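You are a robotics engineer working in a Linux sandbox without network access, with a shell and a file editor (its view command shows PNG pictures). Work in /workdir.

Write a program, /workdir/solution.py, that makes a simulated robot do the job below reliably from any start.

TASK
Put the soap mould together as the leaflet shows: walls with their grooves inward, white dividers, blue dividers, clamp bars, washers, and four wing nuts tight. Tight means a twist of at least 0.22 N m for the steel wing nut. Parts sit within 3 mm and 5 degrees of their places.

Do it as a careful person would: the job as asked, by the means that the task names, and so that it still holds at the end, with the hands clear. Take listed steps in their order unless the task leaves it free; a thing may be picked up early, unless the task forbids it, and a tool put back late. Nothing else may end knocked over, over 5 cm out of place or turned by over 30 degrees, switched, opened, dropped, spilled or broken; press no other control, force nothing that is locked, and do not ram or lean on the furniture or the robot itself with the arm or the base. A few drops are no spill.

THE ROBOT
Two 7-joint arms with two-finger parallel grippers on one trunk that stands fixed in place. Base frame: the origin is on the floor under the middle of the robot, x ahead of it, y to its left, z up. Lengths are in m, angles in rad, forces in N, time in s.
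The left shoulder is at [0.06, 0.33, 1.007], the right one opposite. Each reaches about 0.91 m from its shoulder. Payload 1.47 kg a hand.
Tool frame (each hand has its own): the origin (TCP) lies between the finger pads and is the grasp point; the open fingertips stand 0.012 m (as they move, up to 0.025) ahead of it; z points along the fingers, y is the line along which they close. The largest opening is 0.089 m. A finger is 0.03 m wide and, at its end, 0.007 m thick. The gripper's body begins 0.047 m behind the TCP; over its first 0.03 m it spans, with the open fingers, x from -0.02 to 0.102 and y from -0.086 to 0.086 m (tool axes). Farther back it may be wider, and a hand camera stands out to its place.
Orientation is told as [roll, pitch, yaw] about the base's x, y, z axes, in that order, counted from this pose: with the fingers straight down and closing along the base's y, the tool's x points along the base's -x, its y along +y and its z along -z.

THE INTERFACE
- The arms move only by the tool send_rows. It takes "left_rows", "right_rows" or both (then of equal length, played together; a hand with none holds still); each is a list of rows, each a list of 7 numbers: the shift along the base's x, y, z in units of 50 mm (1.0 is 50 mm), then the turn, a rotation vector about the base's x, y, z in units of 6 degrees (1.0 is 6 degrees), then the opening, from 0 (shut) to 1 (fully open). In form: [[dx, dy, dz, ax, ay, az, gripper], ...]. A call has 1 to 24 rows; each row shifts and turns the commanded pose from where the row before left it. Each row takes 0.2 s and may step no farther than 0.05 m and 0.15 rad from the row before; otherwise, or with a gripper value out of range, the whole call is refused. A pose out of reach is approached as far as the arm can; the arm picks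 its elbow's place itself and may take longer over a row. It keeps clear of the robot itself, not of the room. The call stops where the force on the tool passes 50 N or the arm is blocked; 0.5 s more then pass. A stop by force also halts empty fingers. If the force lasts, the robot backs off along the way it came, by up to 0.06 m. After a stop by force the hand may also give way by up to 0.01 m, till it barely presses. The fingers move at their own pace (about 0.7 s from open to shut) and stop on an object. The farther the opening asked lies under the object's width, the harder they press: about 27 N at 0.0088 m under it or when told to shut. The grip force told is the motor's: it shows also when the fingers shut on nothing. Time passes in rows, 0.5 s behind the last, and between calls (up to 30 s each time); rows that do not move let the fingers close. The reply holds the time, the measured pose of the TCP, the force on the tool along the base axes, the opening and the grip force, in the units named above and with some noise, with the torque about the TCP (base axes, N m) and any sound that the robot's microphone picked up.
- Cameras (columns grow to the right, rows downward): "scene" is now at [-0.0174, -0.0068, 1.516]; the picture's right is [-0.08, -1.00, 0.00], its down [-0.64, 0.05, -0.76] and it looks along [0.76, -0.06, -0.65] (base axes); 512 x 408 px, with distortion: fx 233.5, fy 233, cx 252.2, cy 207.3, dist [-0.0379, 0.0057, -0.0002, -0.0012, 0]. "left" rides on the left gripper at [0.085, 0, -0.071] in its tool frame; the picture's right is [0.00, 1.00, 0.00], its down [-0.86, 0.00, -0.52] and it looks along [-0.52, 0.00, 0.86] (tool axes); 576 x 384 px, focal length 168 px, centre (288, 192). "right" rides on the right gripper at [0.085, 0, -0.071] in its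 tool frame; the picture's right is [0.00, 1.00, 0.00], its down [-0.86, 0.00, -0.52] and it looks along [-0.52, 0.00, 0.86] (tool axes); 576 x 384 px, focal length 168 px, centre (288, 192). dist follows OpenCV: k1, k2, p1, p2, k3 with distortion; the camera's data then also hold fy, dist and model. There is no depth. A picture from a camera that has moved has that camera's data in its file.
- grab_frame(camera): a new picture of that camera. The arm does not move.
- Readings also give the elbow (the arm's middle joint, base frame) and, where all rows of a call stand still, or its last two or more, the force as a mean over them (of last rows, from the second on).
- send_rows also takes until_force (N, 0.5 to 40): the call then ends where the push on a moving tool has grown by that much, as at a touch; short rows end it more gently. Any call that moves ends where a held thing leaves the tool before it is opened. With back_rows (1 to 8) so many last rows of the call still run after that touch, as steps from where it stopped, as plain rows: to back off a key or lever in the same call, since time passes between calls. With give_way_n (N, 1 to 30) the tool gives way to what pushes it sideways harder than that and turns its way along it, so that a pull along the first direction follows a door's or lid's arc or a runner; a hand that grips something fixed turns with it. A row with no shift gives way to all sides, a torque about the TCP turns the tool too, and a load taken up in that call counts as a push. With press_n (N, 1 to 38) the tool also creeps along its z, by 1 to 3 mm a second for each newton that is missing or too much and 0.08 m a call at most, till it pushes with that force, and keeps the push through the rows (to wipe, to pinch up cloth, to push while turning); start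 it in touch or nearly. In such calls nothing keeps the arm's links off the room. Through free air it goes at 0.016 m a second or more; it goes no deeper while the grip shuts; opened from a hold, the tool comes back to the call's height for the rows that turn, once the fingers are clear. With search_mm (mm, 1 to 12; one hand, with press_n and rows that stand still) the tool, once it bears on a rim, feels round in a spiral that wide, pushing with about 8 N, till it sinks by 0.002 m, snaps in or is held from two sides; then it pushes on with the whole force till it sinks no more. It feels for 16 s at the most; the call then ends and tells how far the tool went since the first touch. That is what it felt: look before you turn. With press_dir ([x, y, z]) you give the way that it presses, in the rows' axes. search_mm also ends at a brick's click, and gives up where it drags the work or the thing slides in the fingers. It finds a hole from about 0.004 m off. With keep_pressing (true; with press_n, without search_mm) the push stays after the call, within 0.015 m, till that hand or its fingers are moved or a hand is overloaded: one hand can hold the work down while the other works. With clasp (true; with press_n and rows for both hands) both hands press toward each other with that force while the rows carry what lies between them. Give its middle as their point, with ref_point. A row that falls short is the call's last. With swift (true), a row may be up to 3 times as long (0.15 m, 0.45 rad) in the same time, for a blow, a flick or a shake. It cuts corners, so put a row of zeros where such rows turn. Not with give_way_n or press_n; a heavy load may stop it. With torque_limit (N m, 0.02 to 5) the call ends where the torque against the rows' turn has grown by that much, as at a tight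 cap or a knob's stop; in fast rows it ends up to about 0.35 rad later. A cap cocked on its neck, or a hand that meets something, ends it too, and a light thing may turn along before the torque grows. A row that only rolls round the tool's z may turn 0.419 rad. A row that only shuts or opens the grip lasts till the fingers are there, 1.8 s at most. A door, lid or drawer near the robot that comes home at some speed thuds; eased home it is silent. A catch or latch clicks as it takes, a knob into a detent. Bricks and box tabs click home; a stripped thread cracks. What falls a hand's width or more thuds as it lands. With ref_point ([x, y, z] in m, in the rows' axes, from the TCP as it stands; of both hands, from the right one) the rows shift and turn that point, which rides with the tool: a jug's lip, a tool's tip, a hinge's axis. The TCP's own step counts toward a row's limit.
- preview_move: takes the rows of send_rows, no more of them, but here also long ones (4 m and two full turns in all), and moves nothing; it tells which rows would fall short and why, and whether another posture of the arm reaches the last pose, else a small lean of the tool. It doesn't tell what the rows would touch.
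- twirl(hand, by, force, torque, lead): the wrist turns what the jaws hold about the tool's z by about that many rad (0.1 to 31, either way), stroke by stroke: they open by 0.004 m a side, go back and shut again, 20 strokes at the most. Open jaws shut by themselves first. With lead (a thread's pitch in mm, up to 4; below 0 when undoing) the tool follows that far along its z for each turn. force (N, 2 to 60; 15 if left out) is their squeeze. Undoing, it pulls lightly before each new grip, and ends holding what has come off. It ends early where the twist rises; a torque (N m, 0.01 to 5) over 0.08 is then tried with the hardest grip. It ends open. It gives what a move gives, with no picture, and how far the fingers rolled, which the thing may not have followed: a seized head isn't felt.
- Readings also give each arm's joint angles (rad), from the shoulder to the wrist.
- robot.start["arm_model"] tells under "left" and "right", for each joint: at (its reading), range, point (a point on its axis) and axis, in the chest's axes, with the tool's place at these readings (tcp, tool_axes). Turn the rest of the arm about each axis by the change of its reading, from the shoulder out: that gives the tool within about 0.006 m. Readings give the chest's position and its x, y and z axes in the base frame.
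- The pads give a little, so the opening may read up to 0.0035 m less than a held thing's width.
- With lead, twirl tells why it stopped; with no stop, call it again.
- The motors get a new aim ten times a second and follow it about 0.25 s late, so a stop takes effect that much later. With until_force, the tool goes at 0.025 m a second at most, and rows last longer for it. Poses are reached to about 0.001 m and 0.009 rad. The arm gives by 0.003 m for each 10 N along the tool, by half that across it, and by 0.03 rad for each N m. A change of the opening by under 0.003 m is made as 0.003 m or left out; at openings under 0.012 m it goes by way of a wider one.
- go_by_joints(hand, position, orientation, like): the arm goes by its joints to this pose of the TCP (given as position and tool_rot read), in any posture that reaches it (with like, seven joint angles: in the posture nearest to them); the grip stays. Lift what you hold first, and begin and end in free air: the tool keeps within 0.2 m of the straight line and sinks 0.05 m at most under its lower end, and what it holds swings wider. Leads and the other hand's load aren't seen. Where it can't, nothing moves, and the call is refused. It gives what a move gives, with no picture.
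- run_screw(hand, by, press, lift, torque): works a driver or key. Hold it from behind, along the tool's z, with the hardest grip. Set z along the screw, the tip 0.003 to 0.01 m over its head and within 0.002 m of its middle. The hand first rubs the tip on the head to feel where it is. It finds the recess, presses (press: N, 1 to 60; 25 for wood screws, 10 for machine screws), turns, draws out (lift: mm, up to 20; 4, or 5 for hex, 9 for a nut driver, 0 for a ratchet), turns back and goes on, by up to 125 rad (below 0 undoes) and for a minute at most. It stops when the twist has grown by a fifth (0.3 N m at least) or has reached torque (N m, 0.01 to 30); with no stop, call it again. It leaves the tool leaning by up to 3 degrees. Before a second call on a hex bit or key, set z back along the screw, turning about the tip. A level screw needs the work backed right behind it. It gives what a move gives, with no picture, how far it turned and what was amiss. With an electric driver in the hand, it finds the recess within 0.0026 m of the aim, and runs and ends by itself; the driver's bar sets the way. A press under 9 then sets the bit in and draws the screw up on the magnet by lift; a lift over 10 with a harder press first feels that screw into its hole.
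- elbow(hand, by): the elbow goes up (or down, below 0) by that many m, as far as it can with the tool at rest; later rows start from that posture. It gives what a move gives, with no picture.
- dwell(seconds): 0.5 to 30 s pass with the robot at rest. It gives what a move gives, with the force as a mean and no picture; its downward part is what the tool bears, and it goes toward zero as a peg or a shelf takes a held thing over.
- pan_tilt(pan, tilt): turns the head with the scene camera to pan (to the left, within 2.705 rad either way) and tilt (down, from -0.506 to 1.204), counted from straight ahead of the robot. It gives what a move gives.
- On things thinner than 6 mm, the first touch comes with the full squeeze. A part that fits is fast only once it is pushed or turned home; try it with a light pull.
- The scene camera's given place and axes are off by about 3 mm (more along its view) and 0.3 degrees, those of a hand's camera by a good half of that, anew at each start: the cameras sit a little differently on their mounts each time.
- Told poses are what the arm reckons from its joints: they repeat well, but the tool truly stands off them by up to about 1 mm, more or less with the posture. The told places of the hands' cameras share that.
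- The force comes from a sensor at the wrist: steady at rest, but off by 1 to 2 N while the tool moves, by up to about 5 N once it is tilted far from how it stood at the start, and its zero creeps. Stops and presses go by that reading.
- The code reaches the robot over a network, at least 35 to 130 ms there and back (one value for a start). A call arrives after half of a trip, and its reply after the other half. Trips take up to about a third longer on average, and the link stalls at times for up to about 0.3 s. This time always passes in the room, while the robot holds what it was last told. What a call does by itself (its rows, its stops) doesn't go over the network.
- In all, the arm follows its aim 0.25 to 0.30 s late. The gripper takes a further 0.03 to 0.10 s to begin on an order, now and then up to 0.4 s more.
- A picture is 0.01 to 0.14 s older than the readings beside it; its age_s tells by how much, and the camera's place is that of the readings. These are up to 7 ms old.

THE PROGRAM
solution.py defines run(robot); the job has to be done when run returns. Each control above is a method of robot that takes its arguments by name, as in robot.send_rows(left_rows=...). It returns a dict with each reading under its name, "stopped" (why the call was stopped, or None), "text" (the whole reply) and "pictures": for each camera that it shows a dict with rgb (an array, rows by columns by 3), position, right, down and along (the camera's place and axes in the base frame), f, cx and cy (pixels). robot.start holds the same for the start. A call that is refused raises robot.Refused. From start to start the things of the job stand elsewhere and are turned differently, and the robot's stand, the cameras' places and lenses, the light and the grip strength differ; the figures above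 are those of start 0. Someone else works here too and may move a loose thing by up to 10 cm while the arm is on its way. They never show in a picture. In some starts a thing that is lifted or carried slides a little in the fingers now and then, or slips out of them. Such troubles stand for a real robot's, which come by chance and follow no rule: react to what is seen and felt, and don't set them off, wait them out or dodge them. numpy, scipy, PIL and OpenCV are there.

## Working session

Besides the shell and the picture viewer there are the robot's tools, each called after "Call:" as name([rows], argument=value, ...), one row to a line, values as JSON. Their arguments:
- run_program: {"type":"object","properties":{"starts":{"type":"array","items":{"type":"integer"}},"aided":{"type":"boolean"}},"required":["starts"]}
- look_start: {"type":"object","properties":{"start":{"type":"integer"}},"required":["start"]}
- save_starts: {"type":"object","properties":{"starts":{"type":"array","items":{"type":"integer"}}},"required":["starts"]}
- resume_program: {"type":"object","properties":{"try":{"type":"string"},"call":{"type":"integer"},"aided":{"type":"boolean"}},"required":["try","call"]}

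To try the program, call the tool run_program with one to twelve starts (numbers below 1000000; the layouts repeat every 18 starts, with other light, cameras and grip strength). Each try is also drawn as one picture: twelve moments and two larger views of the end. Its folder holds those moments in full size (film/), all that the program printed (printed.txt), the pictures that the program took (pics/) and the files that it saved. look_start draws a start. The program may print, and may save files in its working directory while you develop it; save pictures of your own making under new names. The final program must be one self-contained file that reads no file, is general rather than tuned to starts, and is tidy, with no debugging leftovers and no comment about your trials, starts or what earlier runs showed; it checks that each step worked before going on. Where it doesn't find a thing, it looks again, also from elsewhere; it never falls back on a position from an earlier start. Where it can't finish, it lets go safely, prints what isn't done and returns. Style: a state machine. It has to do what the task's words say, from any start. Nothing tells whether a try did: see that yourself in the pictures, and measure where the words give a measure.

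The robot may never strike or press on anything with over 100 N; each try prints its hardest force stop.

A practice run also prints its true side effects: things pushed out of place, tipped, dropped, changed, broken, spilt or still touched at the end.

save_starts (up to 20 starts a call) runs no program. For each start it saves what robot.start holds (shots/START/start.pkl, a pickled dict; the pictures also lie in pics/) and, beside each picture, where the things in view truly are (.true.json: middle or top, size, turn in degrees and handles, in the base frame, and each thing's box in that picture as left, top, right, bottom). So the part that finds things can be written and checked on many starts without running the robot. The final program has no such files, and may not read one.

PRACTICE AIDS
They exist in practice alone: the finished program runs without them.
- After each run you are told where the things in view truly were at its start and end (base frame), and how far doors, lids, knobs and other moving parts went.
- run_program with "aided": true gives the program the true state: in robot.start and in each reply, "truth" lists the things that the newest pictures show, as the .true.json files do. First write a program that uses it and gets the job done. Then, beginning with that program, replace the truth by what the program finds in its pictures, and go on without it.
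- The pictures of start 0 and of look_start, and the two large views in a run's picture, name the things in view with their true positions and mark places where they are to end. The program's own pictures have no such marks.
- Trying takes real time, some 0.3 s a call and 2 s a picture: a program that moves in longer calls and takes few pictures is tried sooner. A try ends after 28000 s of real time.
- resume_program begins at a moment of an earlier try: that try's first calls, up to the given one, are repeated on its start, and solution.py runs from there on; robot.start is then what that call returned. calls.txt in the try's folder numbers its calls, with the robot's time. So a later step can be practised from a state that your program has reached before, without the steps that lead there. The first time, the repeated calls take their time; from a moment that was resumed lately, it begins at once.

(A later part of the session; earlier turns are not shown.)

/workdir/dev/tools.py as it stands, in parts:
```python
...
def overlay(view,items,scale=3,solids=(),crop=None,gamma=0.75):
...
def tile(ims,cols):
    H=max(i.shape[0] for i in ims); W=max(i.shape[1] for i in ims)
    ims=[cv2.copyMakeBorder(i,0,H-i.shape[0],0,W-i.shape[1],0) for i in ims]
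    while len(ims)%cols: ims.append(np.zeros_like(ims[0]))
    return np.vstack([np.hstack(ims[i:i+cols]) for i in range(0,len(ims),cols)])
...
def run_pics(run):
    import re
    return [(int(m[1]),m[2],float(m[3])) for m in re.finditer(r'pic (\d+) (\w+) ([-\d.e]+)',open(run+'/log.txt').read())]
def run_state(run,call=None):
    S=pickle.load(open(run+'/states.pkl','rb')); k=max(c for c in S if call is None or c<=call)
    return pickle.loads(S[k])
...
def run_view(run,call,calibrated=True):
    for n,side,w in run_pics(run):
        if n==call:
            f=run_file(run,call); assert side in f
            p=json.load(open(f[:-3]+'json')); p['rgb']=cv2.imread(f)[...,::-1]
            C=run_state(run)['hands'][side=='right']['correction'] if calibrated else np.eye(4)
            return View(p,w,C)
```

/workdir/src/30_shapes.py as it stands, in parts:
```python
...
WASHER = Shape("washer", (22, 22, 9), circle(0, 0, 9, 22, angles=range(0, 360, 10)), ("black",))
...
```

```bash
cd /workdir; grep -v 'found\|STATE' runs/008_start18/log.txt | cut -c1-150 | tail -32; grep -v 'found\|STATE' runs/008_start27/log.txt | cut -c1-100 | tail -12 | grep pic;  cat > tmp/t11.py <<'E'
exec(open('/workdir/dev/tools.py').read())
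ims=[]
run='runs/008_start18'; P=run_pics(run); S=run_state(run)
v=run_view(run,P[-1][0]); W=[(WASHER,p['pose']) for p in S['loose'] if p['shape'][1]=='washer']
ims.append(overlay(v,W,2,crop=(60,0,516,330)))
ims.append(overlay(run_view(run,P[-2][0]),[],2,crop=(60,0,516,330)))
run='runs/008_start27'; P=run_pics(run)
ims+= [overlay(run_view(run,n),[],2,crop=(60,0,516,330)) for n,_,_ in P[-3:-1]]
cv2.imwrite('tmp/a.png',tile(ims,2))
E
python tmp/t11.py
```

```text
[230 445s] mould (516.3,-19.5,740.0 -90.33) moved <-0.0,0.3,0.0 r 0.0,0.0,-0.06>  m=0.76 n=1312
[230 445s]   seated right blue divider <-1.1,-0.1,0.8 r 0.0,0.0,-0.23>  m=0.92 n=85
[230 445s] pick clamp bar (580.7,-571.5,740.0 -90.06) right grip <0.0,0.0,28.0 r 180.0,-0.0,0.00> to (517.0,98.5,803.8 -0.33) 3.8
[232 450s] pic 232 right 0.0708
[232 450s]   seen <-0.0,-0.3,0.0 r 0.0,0.0,-0.01>  m=0.96 n=96
[235 454s]   gripped 0.0319 <0.0,-0.6,1.4 r -0.1,0.1,0.15> <0.1,-0.7,1.1 r -0.1,0.1,0.15> [-0.2, -0.4, 0.3]
[239 463s] pic 239 right 0.0319
[239 463s]   in hand <-0.9,0.0,0.8 r -0.0,0.3,0.02>  m=0.82 n=72 0.0319
[239 463s] mould (515.9,-20.9,740.0 -90.37) moved <1.4,-0.4,0.0 r 0.0,0.0,-0.04>  m=0.81 n=482
[240 464s]   hover <-0.1,-0.9,37.2 r -0.1,-0.0,-0.21> [-0.3, -0.3, -0.5]
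[241 468s]   down None <0.1,0.3,1.0 r -0.1,-0.0,-0.21> [-1.6, -2.1, 4.5]
[245 473s] pic 245 right 0.0601
[247 474s] pic 247 right 0.0601
[247 474s] mould (516.4,-19.9,740.0 -90.35) moved <-1.0,0.5,0.0 r 0.0,0.0,0.03>  m=0.75 n=1292
[247 474s]   seated left clamp bar <0.6,-0.5,0.3 r 0.0,0.4,-0.09>  m=0.91 n=130
[247 474s] pick clamp bar (500.6,-490.0,740.0 -89.83) right grip <0.0,0.0,28.0 r 180.0,-0.0,0.00> to (515.7,-137.9,803.8 -0.35) 3.2
[249 479s] pic 249 right 0.0713
[249 479s]   seen <-0.2,-0.0,0.0 r 0.0,0.0,0.13>  m=0.97 n=96
[252 484s]   gripped 0.0319 <0.4,0.5,0.9 r -0.1,-0.1,0.28> <0.3,0.7,1.1 r -0.1,-0.1,0.17> [0.0, -0.4, 0.0]
[255 490s] pic 255 right 0.0319
[255 490s]   in hand <-1.1,-0.1,0.3 r -0.0,0.1,0.02>  m=0.82 n=72 0.0319
[255 490s] mould (515.9,-19.0,740.0 -90.29) moved <-0.9,-0.6,0.0 r 0.0,0.0,0.05>  m=0.81 n=495
[256 492s]   hover <-0.1,-1.0,38.0 r 0.0,0.3,-0.18> [-0.2, -0.4, -0.8]
[257 495s]   down stopped in row 14 (right hand): the force on the tool changed by as much as was asked; the commanded pose now lies on the row's line
[261 500s] pic 261 right 0.0601
[263 501s] pic 263 right 0.0601
[263 501s] mould (516.5,-19.3,740.0 -90.35) moved <0.3,0.6,0.0 r 0.0,0.0,-0.06>  m=0.77 n=1274
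[263 501s]   seated right clamp bar <0.3,-0.4,1.1 r -0.0,-0.0,-0.18>  m=0.79 n=100
[264 505s] pick washer (563.7,327.2,748.0 0.00) left grip <-3.5,0.0,28.5 r 179.6,-0.0,12.56> to (595.8,-137.7,818.3 -30.35) 32.4
[266 508s] pic 266 left 0.0601
[266 508s]   seen <0.7,-0.0,0.0 r 0.0,0.0,0.00>  m=0.39 n=36
[266 508s] TROUBLE the washer is not where it was
[53 116s] pick clamp bar (509.4,-117.1,740.0 105.26) right grip <0.0,0.0,28.0 r 180.0,-0.0,0.00> to 
[55 120s] pic 55 right 0.0707
[62 135s] pic 62 right 0.032
[66 140s] pic 66 right 0.0452
```

View /workdir/tmp/a.png

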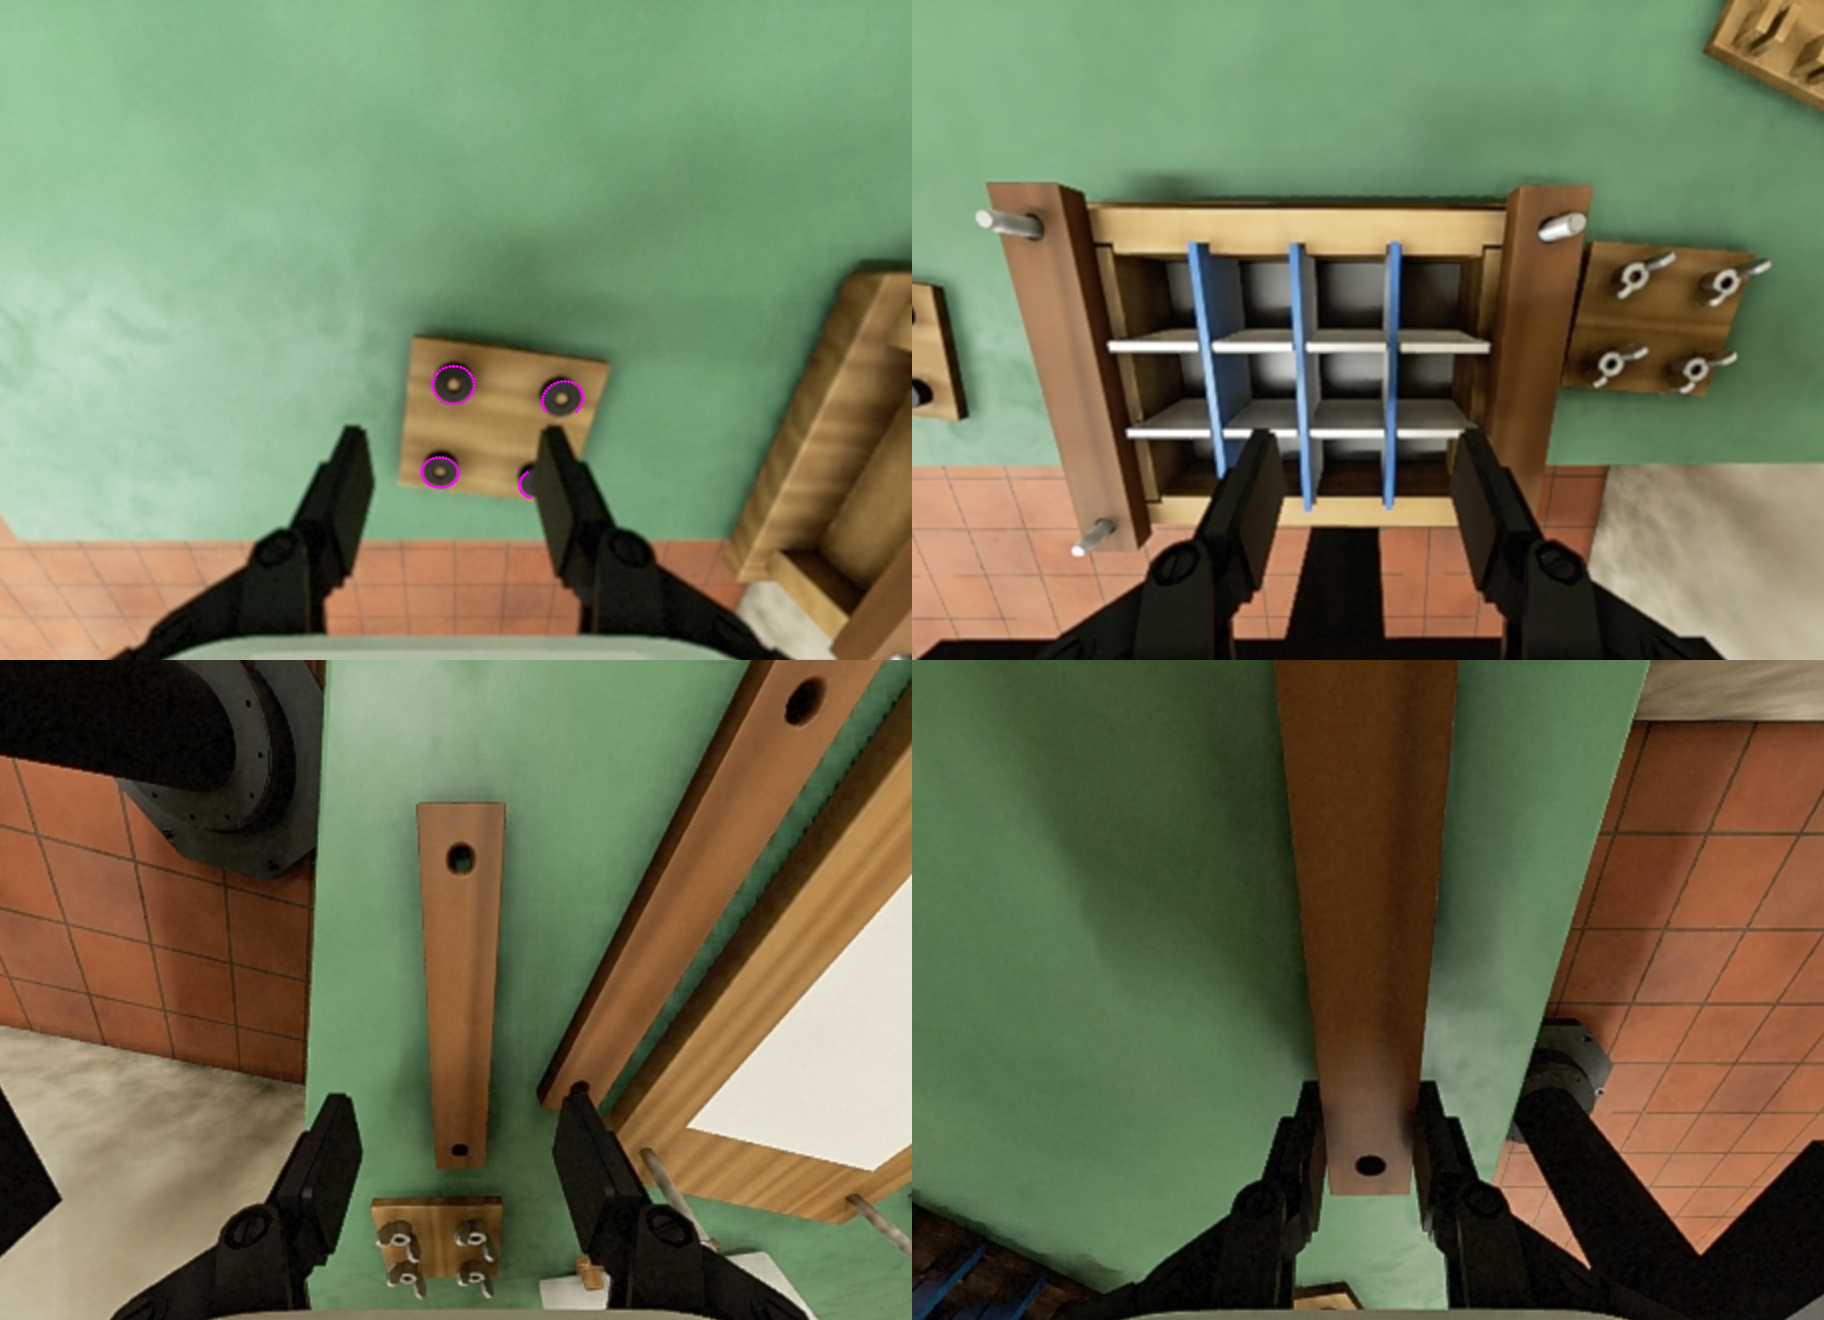

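```bash
cd /workdir; ls; wc -l src/*.py dev/*.py; cat src/10_head.py src/20_arm.py
```

```text
build.py
dev
mont.py
pics
runs
shots
solution.py
src
start0
tmp
up.py
   53 src/10_head.py
  166 src/20_arm.py
   68 src/30_shapes.py
  163 src/40_view.py
  145 src/50_find.py
  166 src/60_plan.py
  355 src/70_job.py
   28 dev/c1.py
   47 dev/e1.py
   32 dev/e2.py
   79 dev/e3.py
   38 dev/e4.py
   55 dev/hooks.py
   48 dev/lib0.py
   49 dev/tools.py
   31 dev/vis.py
 1523 total
import itertools

import cv2
import numpy as np
from scipy import ndimage
from scipy.optimize import linear_sum_assignment
from scipy.spatial.transform import Rotation

MM = 0.001
DEG = np.pi / 180
UP = np.array([0.0, 0.0, 1.0])


class Trouble(Exception):
    """A step did not work; the state machine looks again and tries anew."""


def wrap(angle, period=2 * np.pi):
    return (angle + period / 2) % period - period / 2


def turn(vector):
    return Rotation.from_rotvec(np.asarray(vector, float)).as_matrix()


def frame(position, rotation=np.eye(3)):
    pose = np.eye(4)
    pose[:3, :3], pose[:3, 3] = rotation, position
    return pose


def flat(x, y, z, yaw=0.0):
    return frame((x, y, z), turn(UP * yaw))


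def raised(pose, by):
    return flat(0, 0, by) @ pose


def apply(pose, points):
    return np.asarray(points, float) @ pose[:3, :3].T + pose[:3, 3]


def inverse(pose):
    return frame(-pose[:3, :3].T @ pose[:3, 3], pose[:3, :3].T)


def heading(pose):
    return np.arctan2(pose[1, 0], pose[0, 0])


def rotation_between(start, end):
    return Rotation.from_matrix(end[:3, :3] @ start[:3, :3].T).as_rotvec()


# --------------------------------------------------------------------------- arms

POINTING_DOWN = np.diag([-1.0, 1.0, -1.0])
FULL_OPENING = 0.089
FINGERTIP = 0.025               # how far the nearly shut fingers stand ahead of the TCP
SHOULDER = {"left": np.array([0.06, 0.33, 1.007]), "right": np.array([0.06, -0.33, 1.007])}
WRIST_REACH = 0.649             # shoulder to wrist, stretched
WRIST_BACK, WRIST_ASIDE = 0.247, 0.076
SPARE_REACH = 0.007


def tool(position, yaw, lean=0.0):
    """A tool pose. The camera is on the side yaw + 180 degrees; lean raises that side."""
    return frame(position, turn(UP * yaw) @ turn((0, lean, 0)) @ POINTING_DOWN)


def tool_yaw(pose):
    return np.arctan2(-pose[0, 1], pose[1, 1])


class Link:
    """The robot and its newest readings."""

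    def __init__(self, robot):
        self.robot = robot
        self.readings = robot.start
        self.count = CALL0  #DEV

    def call(self, control, **arguments):
        self.count += 1  #DEV
        try:
            reply = getattr(self.robot, control)(**arguments)
        except self.robot.Refused as refusal:
            raise Trouble(f"{control} was refused: {refusal}") from None
        trace(self, control, arguments, reply)  #DEV
        if "left_position" in reply:
            self.readings = reply
        return reply


class Arm:
    """One arm, moved by absolute tool poses."""

    def __init__(self, link, side):
        self.link, self.side = link, side
        self.aim = self.pose
        self.opening = self.width

    def reading(self, name):
        return self.link.readings[f"{self.side}_{name}"]

    @property
    def pose(self):
        rotation = Rotation.from_euler("xyz", self.reading("tool_rot")).as_matrix()
        return frame(self.reading("position"), rotation @ POINTING_DOWN)

    @property
    def position(self):
        return np.array(self.reading("position"))

    @property
    def width(self):
        return self.reading("width")

    @property
    def force(self):
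        return np.array(self.reading("contact_force"))

    def spare_reach(self, pose):
        """How far the arm is from being stretched at this pose."""
        axis = pose[:3, 2]
        span = pose[:3, 3] - WRIST_BACK * axis - SHOULDER[self.side]
        along = span @ axis
        across = np.linalg.norm(span - along * axis) - WRIST_ASIDE
        return WRIST_REACH - np.hypot(along, across)

    def wrist_angle(self, pose):
        """The last joint's place at this pose, from 0 to 2 pi; both ends are out of its range."""
        span = pose[:3, 3] - WRIST_BACK * pose[:3, 2] - SHOULDER[self.side]
        return (tool_yaw(pose) - np.arctan2(span[1], span[0])) % (2 * np.pi)

    def yaw_change(self, goal):
        """The turn to the goal's yaw that keeps the last joint within its range."""
        joint = self.reading("joint angles")[6]
        now = np.pi + (joint if self.side == "left" else -joint)
        rough = self.wrist_angle(goal) - now
        return rough + wrap(tool_yaw(goal) - tool_yaw(self.aim) - rough)

    def within_reach(self, pose):
        """The pose, drawn toward the shoulder as far as is needed to reach it."""
        inward = (SHOULDER[self.side] - pose[:3, 3]) * (1, 1, 0)
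        while self.spare_reach(pose) < SPARE_REACH:
            pose = frame(pose[:3, 3] + 0.005 * inward, pose[:3, :3])
        return pose

    def path(self, goal, step, swing=0.14, spin=None, start=None):
        """Poses from the start, or the present aim, to the goal, a row apart."""
        start = self.aim if start is None else start
        spin = self.yaw_change(goal) if spin is None else spin
        shift = goal[:3, 3] - start[:3, 3]
        tilt = Rotation.from_matrix(start[:3, :3].T @ turn(-UP * spin) @ goal[:3, :3]).as_rotvec()
        count = int(np.ceil(max(1, np.linalg.norm(shift) / step, np.hypot(spin, np.linalg.norm(tilt)) / swing)))
        return [frame(start[:3, 3] + shift * part, turn(UP * spin * part) @ start[:3, :3] @ turn(tilt * part))
                for part in np.arange(1, count + 1) / count]

    def arch(self, goal, height, step=0.04):
        """A path that rises to a height, crosses over and comes down on the goal."""
        rise, fall = (self.within_reach(raised(pose, max(0.0, height - pose[2, 3]))) for pose in (self.aim, goal))
        poses = self.path(rise, step, spin=0.0) if self.aim[2, 3] < height else []
        poses += self.path(fall, step, start=poses[-1] if poses else None)
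        return poses + self.path(goal, 0.6 * step, spin=0.0, start=fall)

    def rows(self, poses):
        rows = []
        for before, after in zip([self.aim] + poses, poses):
            shift, rotation = after[:3, 3] - before[:3, 3], rotation_between(before, after)
            rows.append([*map(float, shift / 0.05), *map(float, rotation / (6 * DEG)),
                         float(np.clip(self.opening / FULL_OPENING, 0, 1))])
        return rows

    def move(self, goal, step=0.04, swing=0.14, spin=None, **stops):
        """Go straight to a pose. Returns why the arm stopped early, or None."""
        return follow({self: self.path(goal, step, swing, spin)}, **stops)

    def shift(self, by, step=0.02, **stops):
        goal = frame(self.aim[:3, 3] + by, self.aim[:3, :3])
        return self.move(goal, step, spin=0.0, **stops)

    def travel(self, goal, height, step=0.04):
        """Go to a pose through free air."""
        stopped = follow({self: self.arch(goal, height, step)})
        if stopped:
            raise Trouble(f"the {self.side} arm stopped on its way: {stopped}")
        self.anchor()

    def grip(self, opening):
        self.opening = opening
        follow({self: [self.aim]})
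        return self.width

    def anchor(self):
        """In free air the aim lies within half a servo step of the measured pose."""
        pose = self.pose
        offset = np.clip(self.aim[:3, 3] - pose[:3, 3], -0.6 * MM, 0.6 * MM)
        twist = np.clip(rotation_between(pose, self.aim), -0.005, 0.005)
        self.aim = frame(pose[:3, 3] + offset, turn(twist) @ pose[:3, :3])


def follow(paths, **stops):
    """Play the arms' paths together. Returns why they stopped early, or None."""
    length = max(map(len, paths.values()))
    paths = {arm: poses + poses[-1:] * (length - len(poses)) for arm, poses in paths.items()}
    link = next(iter(paths)).link
    for first in range(0, length, 24):
        pieces = {arm: poses[first:first + 24] for arm, poses in paths.items()}
        reply = link.call("send_rows", **{f"{arm.side}_rows": arm.rows(poses) for arm, poses in pieces.items()}, **stops)
        stopped = reply["stopped"] or ("out of reach" if "out of reach" in reply["text"] else None)
        for arm, poses in pieces.items():
            arm.aim = poses[-1]
            if stopped:
                arm.aim = arm.pose
        if stopped:
            return stopped
    return None
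```

```bash
cd /workdir; cat src/30_shapes.py src/40_view.py
```

```text
# --------------------------------------------------------------------------- the parts' shapes

TABLE = 0.74
BOARD_TOP = TABLE + 8 * MM      # the rack's floor and the boards that carry washers and nuts
BASE_HEIGHT, STUD_HEIGHT = 18.8 * MM, 99 * MM
STUDS = [(118, 80), (-118, 80), (118, -80), (-118, -80)]


def rectangle(length, width, middle=0.0, notches=(), depth=0.0):
    """Corners, anticlockwise; notches (place, width) are cut into the +y side."""
    left, right, side = middle - length / 2, middle + length / 2, width / 2
    corners = [(left, -side), (right, -side), (right, side)]
    for place, gap in sorted(notches, reverse=True):
        corners += [(place + gap / 2, side), (place + gap / 2, side - depth),
                    (place - gap / 2, side - depth), (place - gap / 2, side)]
    return corners + [(left, side)]


def outline(corners, z, tone=0):
    """Points on the rim of a level face, as rows (x, y, z, outward x, outward y, tone), in mm."""
    rows = []
    for start, end in zip(np.array(corners, float), np.roll(corners, -1, axis=0)):
        length = np.linalg.norm(end - start)
        along = (end - start) / length
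        margin = min(2.5, 0.4 * length)
        for distance in np.linspace(margin, length - margin, int(np.clip(length / 5, 3, 24))):
            rows.append([*(start + along * distance), z, along[1], -along[0], tone])
    return rows


def circle(x, y, z, diameter, hole=False, tone=0, angles=range(0, 360, 20)):
    side = -1 if hole else 1
    return [[x + c * diameter / 2, y + s * diameter / 2, z, side * c, side * s, tone]
            for c, s in ((np.cos(angle * DEG), np.sin(angle * DEG)) for angle in angles)]


class Shape:
    """A kind of part: its size, the rims of its upper faces and the boxes that it fills."""

    def __init__(self, name, size, rims, colours, boxes=None):
        self.name, self.size, self.colours = name, np.array(size) * MM, colours
        rims = np.array(rims, float)
        self.points = rims[:, :3] * MM
        self.outward = np.pad(rims[:, 3:5], ((0, 0), (0, 1)))
        self.tones = rims[:, 5].astype(int)
        self.boxes = np.array(boxes or [((0, 0, size[2] / 2), size)], float) * MM


BASE = Shape("base", (296, 208, 18.6), outline(rectangle(296, 208), 18.6) + outline(rectangle(187.7, 139.4), 19, tone=1),
             ("wood", "white"), [((0, 0, 9.3), (296, 208, 18.6))] + [((x, y, 58.5), (8, 8, 81)) for x, y in STUDS])
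LONG_WALL = Shape("long wall", (268, 20, 45),
                  outline(rectangle(268, 20.2, 0, [(100, 15.2), (48, 7.3), (0, 7.3), (-48, 7.3), (-100, 15.2)], 5), 45)
                  + circle(118, 0, 45, 10.4, hole=True) + circle(-118, 0, 45, 10.4, hole=True), ("wood",))
SHORT_WALL = Shape("short wall", (148, 12, 45), outline(rectangle(146.2, 12.3, 0, [(24, 7.2), (-24, 7.2)], 4), 45), ("wood",))
WHITE_DIVIDER = Shape("white divider", (194, 4, 55),
                      [row for length, middle in ((46.2, -74.3), (41.8, -24), (41.8, 24), (46.2, 74.3))
                       for row in outline(rectangle(length, 4.3, middle), 55)], ("white",))
BLUE_DIVIDER = Shape("blue divider", (148, 4, 55), outline(rectangle(148.2, 4.3), 55), ("blue",))
BAR = Shape("clamp bar", (196, 32, 14.5), outline(rectangle(196, 32), 14.5)
            + circle(80, 0, 14.5, 10.5, hole=True) + circle(-80, 0, 14.5, 10.5, hole=True), ("wood",))
WASHER = Shape("washer", (22, 22, 9), circle(0, 0, 9, 22, angles=range(0, 360, 10)), ("black",))
NUT = Shape("wing nut", (40, 16, 22), circle(0, 0, 10.6, 16.2, angles=[a + b for a in (0, 180) for b in range(30, 151, 10)])
            + circle(0, 0, 10.6, 7.4, hole=True), ("steel",),
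            [((0, 0, 5.3), (14, 14, 10.6)), ((15, 0, 13), (8, 1.5, 16)), ((-15, 0, 13), (8, 1.5, 16))])
BOARD = Shape("board", (112, 98, 8), outline(rectangle(112, 98), 8), ("wood",))
WING_CRESTS = np.array([(end * x, 0, z) for x, z in ((10, 16), (12, 19), (14, 21), (16, 22), (18, 21)) for end in (1, -1)]) * MM


# --------------------------------------------------------------------------- pictures

# One finger's outline in the hand camera, (pixels from the middle column, row), for four openings.
FINGER_OUTLINES = {
    0.000: [(0, 209), (10, 209), (23, 229), (37, 268), (78, 306), (142, 323), (160, 384), (0, 384), (0, 290), (0, 235)],
    0.040: [(33, 209), (44, 209), (57, 229), (84, 268), (130, 304), (188, 330), (228, 384), (38, 384), (34, 290), (28, 235)],
    0.062: [(48, 213), (61, 213), (73, 230), (102, 268), (150, 302), (195, 333), (252, 384), (75, 384), (55, 296), (44, 240)],
    0.089: [(75, 221), (87, 221), (97, 232), (124, 268), (170, 300), (218, 335), (262, 384), (110, 384), (88, 312), (66, 251)]}
HAND_OUTLINE = [(0, 316), (115, 316), (170, 340), (225, 384), (0, 384)]


def hand_mask(opening, shape, margin=5):
    outlines = np.array(list(FINGER_OUTLINES.values()), float)
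    finger = np.apply_along_axis(lambda values: np.interp(opening, list(FINGER_OUTLINES), values), 0, outlines)
    mask = np.zeros(shape, np.uint8)
    for corners, side in itertools.product((finger, np.array(HAND_OUTLINE)), (1, -1)):
        cv2.fillPoly(mask, [np.int32(corners * (side, 1) + (shape[1] / 2, 0))], 1)
    return cv2.dilate(mask, np.ones((2 * margin + 1,) * 2, np.uint8)) > 0


class View:
    """A picture of a hand camera, with the camera's place."""

    def __init__(self, picture, opening, correction=np.eye(4)):
        self.image = cv2.GaussianBlur(np.asarray(picture["rgb"], np.float32), (0, 0), 0.5)
        axes = np.array([picture["right"], picture["down"], picture["along"]]).T
        self.told = frame(picture["position"], Rotation.from_matrix(axes).as_matrix())
        self.pose = self.told @ correction
        self.focal, self.centre = picture["f"], np.array([picture["cx"], picture["cy"]]) - 0.5
        self.clear = np.float32(~hand_mask(opening, self.image.shape[:2]))
        self.clear[:2], self.clear[-2:], self.clear[:, :2], self.clear[:, -2:] = 0, 0, 0, 0

    def project(self, points):
        local = apply(inverse(self.pose), points)
        return local[..., :2] / np.maximum(local[..., 2:], 1e-4) * self.focal + self.centre

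    def sample(self, pixels, image=None):
        """The image's values at a table of pixels."""
        pixels = np.clip(pixels, -9, 9999).astype(np.float32)
        return cv2.remap(self.image if image is None else image, pixels[..., 0], pixels[..., 1], cv2.INTER_LINEAR)

    def sees(self, points, solids):
        """Which points lie neither behind the hand nor behind one of the (shape, pose) solids."""
        seen = self.sample(self.project(points)[None], self.clear)[0] > 0.99
        for shape, pose in solids:
            into = inverse(pose)
            ends = apply(into, points)
            rays = apply(into, self.pose[:3, 3]) - ends
            rays /= np.linalg.norm(rays, axis=1, keepdims=True)
            rays[np.abs(rays) < 1e-9] = 1e-9
            for middle, size in shape.boxes:
                reach = size / 2 + (1.0 * MM, 1.0 * MM, 0.0)
                near, far = (middle - reach - ends) / rays, (middle + reach - ends) / rays
                enter, leave = np.minimum(near, far).max(axis=1), np.maximum(near, far).min(axis=1)
                seen &= (leave < enter) | (leave < 2 * MM)
        return seen


# --------------------------------------------------------------------------- fitting a shape to edges

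PROFILE_STEP = 0.25
GOOD_FIT = 0.5
RESTING = np.array([4 * MM, 4 * MM, 0, 0, 0, 3 * DEG])      # how far a pose may be off, in the part's own axes


def nudge(change):
    return frame(change[:3], turn(change[3:]))


class Rim:
    """A shape's visible rim points in one view, and the edge strength across the rim at each."""

    def __init__(self, view, shape, pose, solids, reach):
        self.index = np.flatnonzero(view.sees(apply(pose, shape.points), solids))
        points, outward = shape.points[self.index], shape.outward[self.index]
        self.offsets = np.arange(-reach, reach + 0.01, PROFILE_STEP)
        self.strength, self.slope, self.hue = np.zeros((0, len(self.offsets))), np.zeros((0, 6)), np.zeros(0)
        if not len(points):
            return

        def moved(by):
            return (view.project(apply(pose, points + 1e-5 * by)) - self.pixels) / 1e-5

        self.pixels = view.project(apply(pose, points))
        normal = moved(np.cross(UP, outward))[:, ::-1] * (1, -1)
        normal *= np.sign(np.sum(normal * moved(outward), axis=1, keepdims=True)) / np.linalg.norm(normal, axis=1, keepdims=True)
        gradient = np.stack([np.sum(normal * moved(axis), axis=1) for axis in np.eye(3)], axis=1)
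        self.normal, self.slope = normal, np.hstack([gradient, np.cross(points, gradient)])

        def colours(offsets):
            return view.sample(self.pixels[:, None] + offsets[None, :, None] * normal[:, None])

        own = view.sample(view.project(apply(pose, points - 2 * MM * outward))[None])[0]
        self.hue = np.zeros(len(own))
        for tone in np.unique(shape.tones[self.index]):
            group = shape.tones[self.index] == tone
            self.hue[group] = likeness(own[group], shape.colours[tone])
            own[group] = np.median(own[group], axis=0)
        inner = np.linalg.norm(colours(self.offsets - 1.5) - own[:, None], axis=2)
        outer = np.linalg.norm(colours(self.offsets + 1.5) - own[:, None], axis=2)
        self.contrast = np.linalg.norm(colours(self.offsets + 0.6) - colours(self.offsets - 0.6), axis=2)
        leaves_face = np.clip(0.5 + (outer - inner) / (outer + inner + 10), 0, 1)
        self.strength = leaves_face * self.contrast / (self.contrast + 15)

    def edges(self, spread):
        """Each point's offset to its likeliest edge, in pixels, and how sure that edge is."""
        if not len(self.strength):
            return np.zeros(0), np.zeros(0)
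        before, here, after = self.contrast[:, :-2], self.contrast[:, 1:-1], self.contrast[:, 2:]
        merit = ((here >= before) & (here > after)) * self.strength[:, 1:-1]
        best = np.argmax(merit * np.exp(-0.5 * (self.offsets[1:-1] / spread) ** 2), axis=1)
        pick = (np.arange(len(best)), best)
        bend = np.minimum(before[pick] + after[pick] - 2 * here[pick], -1e-6)
        fraction = np.clip(0.5 * (before[pick] - after[pick]) / bend, -0.5, 0.5)
        return self.offsets[best + 1] + fraction * PROFILE_STEP, merit[pick]


def best_shift(rims, slack):
    """Search the level shifts and turns within the slack for the one that meets most edges."""
    slope, strength = np.vstack([rim.slope for rim in rims]), np.vstack([rim.strength for rim in rims])
    steps = np.linspace(-1, 1, 11)
    trials = np.array([(x, y, 0, 0, 0, yaw) for x in steps for y in steps for yaw in steps])
    scores = -0.01 * np.sum(trials ** 2, axis=1)
    strength = np.pad(ndimage.gaussian_filter1d(strength, 2, axis=1), ((0, 0), (1, 1)))
    for direction in (slope[:, 0] ** 2 > slope[:, 1] ** 2, slope[:, 0] ** 2 <= slope[:, 1] ** 2):
        columns = np.rint((trials * slack) @ slope[direction].T / PROFILE_STEP).astype(int) + strength.shape[1] // 2
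        found = strength[np.flatnonzero(direction), np.clip(columns, 0, strength.shape[1] - 1)]
        scores += found.sum(axis=1) / (direction.sum() + 0.1 * len(slope) + 1)
    return trials[np.argmax(scores)] * slack


class Fit:
    """A shape's pose as its rims show it. quality: the share of the visible rim that lies on edges."""

    def __init__(self, views, shape, pose, solids=(), slack=RESTING, search=True):
        def look(reach):
            return [Rim(view, shape, pose, [*solids, (shape, pose)], reach) for view in views]

        guess, free = pose, slack > 0
        if search:
            pose = pose @ nudge(best_shift(look(10), slack))
        for spread in (2.0, 1.2, 0.8, 0.6, 0.6):
            self.rims = look(4)
            offsets, sureness = np.hstack([rim.edges(spread) for rim in self.rims])
            slope = np.vstack([rim.slope for rim in self.rims])[:, free]
            weights = sureness / (1 + (offsets / spread) ** 2) ** 2
            drift = np.r_[apply(inverse(guess), pose[:3, 3]), guess[:3, :3].T @ rotation_between(guess, pose)]
            information = slope.T @ (weights[:, None] * slope) + np.diag(slack[free] ** -2)
            change = np.zeros(6)
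            change[free] = np.linalg.solve(information, slope.T @ (weights * offsets) - drift[free] / slack[free] ** 2)
            pose = pose @ nudge(change)
        on_edge = (np.abs(offsets) < 0.9) & (sureness > 0.25) & (np.hstack([rim.hue for rim in self.rims]) > 0.3)
        index = np.hstack([rim.index for rim in self.rims])
        endwise = np.abs(shape.outward[index, 0]) > 0.7
        self.pose, self.count = pose, len(offsets)
        self.shares = [on_edge[group].sum() / (group.sum() + 1) for group in (endwise, ~endwise)]
        self.cover = len(np.unique(index)) / len(shape.points)
        self.merit = np.mean(self.shares) * min(1.0, 0.5 + self.cover)
        self.good = self.merit > GOOD_FIT
        self.doubt = np.zeros(6)
        self.doubt[free] = np.sqrt(np.diag(np.linalg.inv(information)))
```

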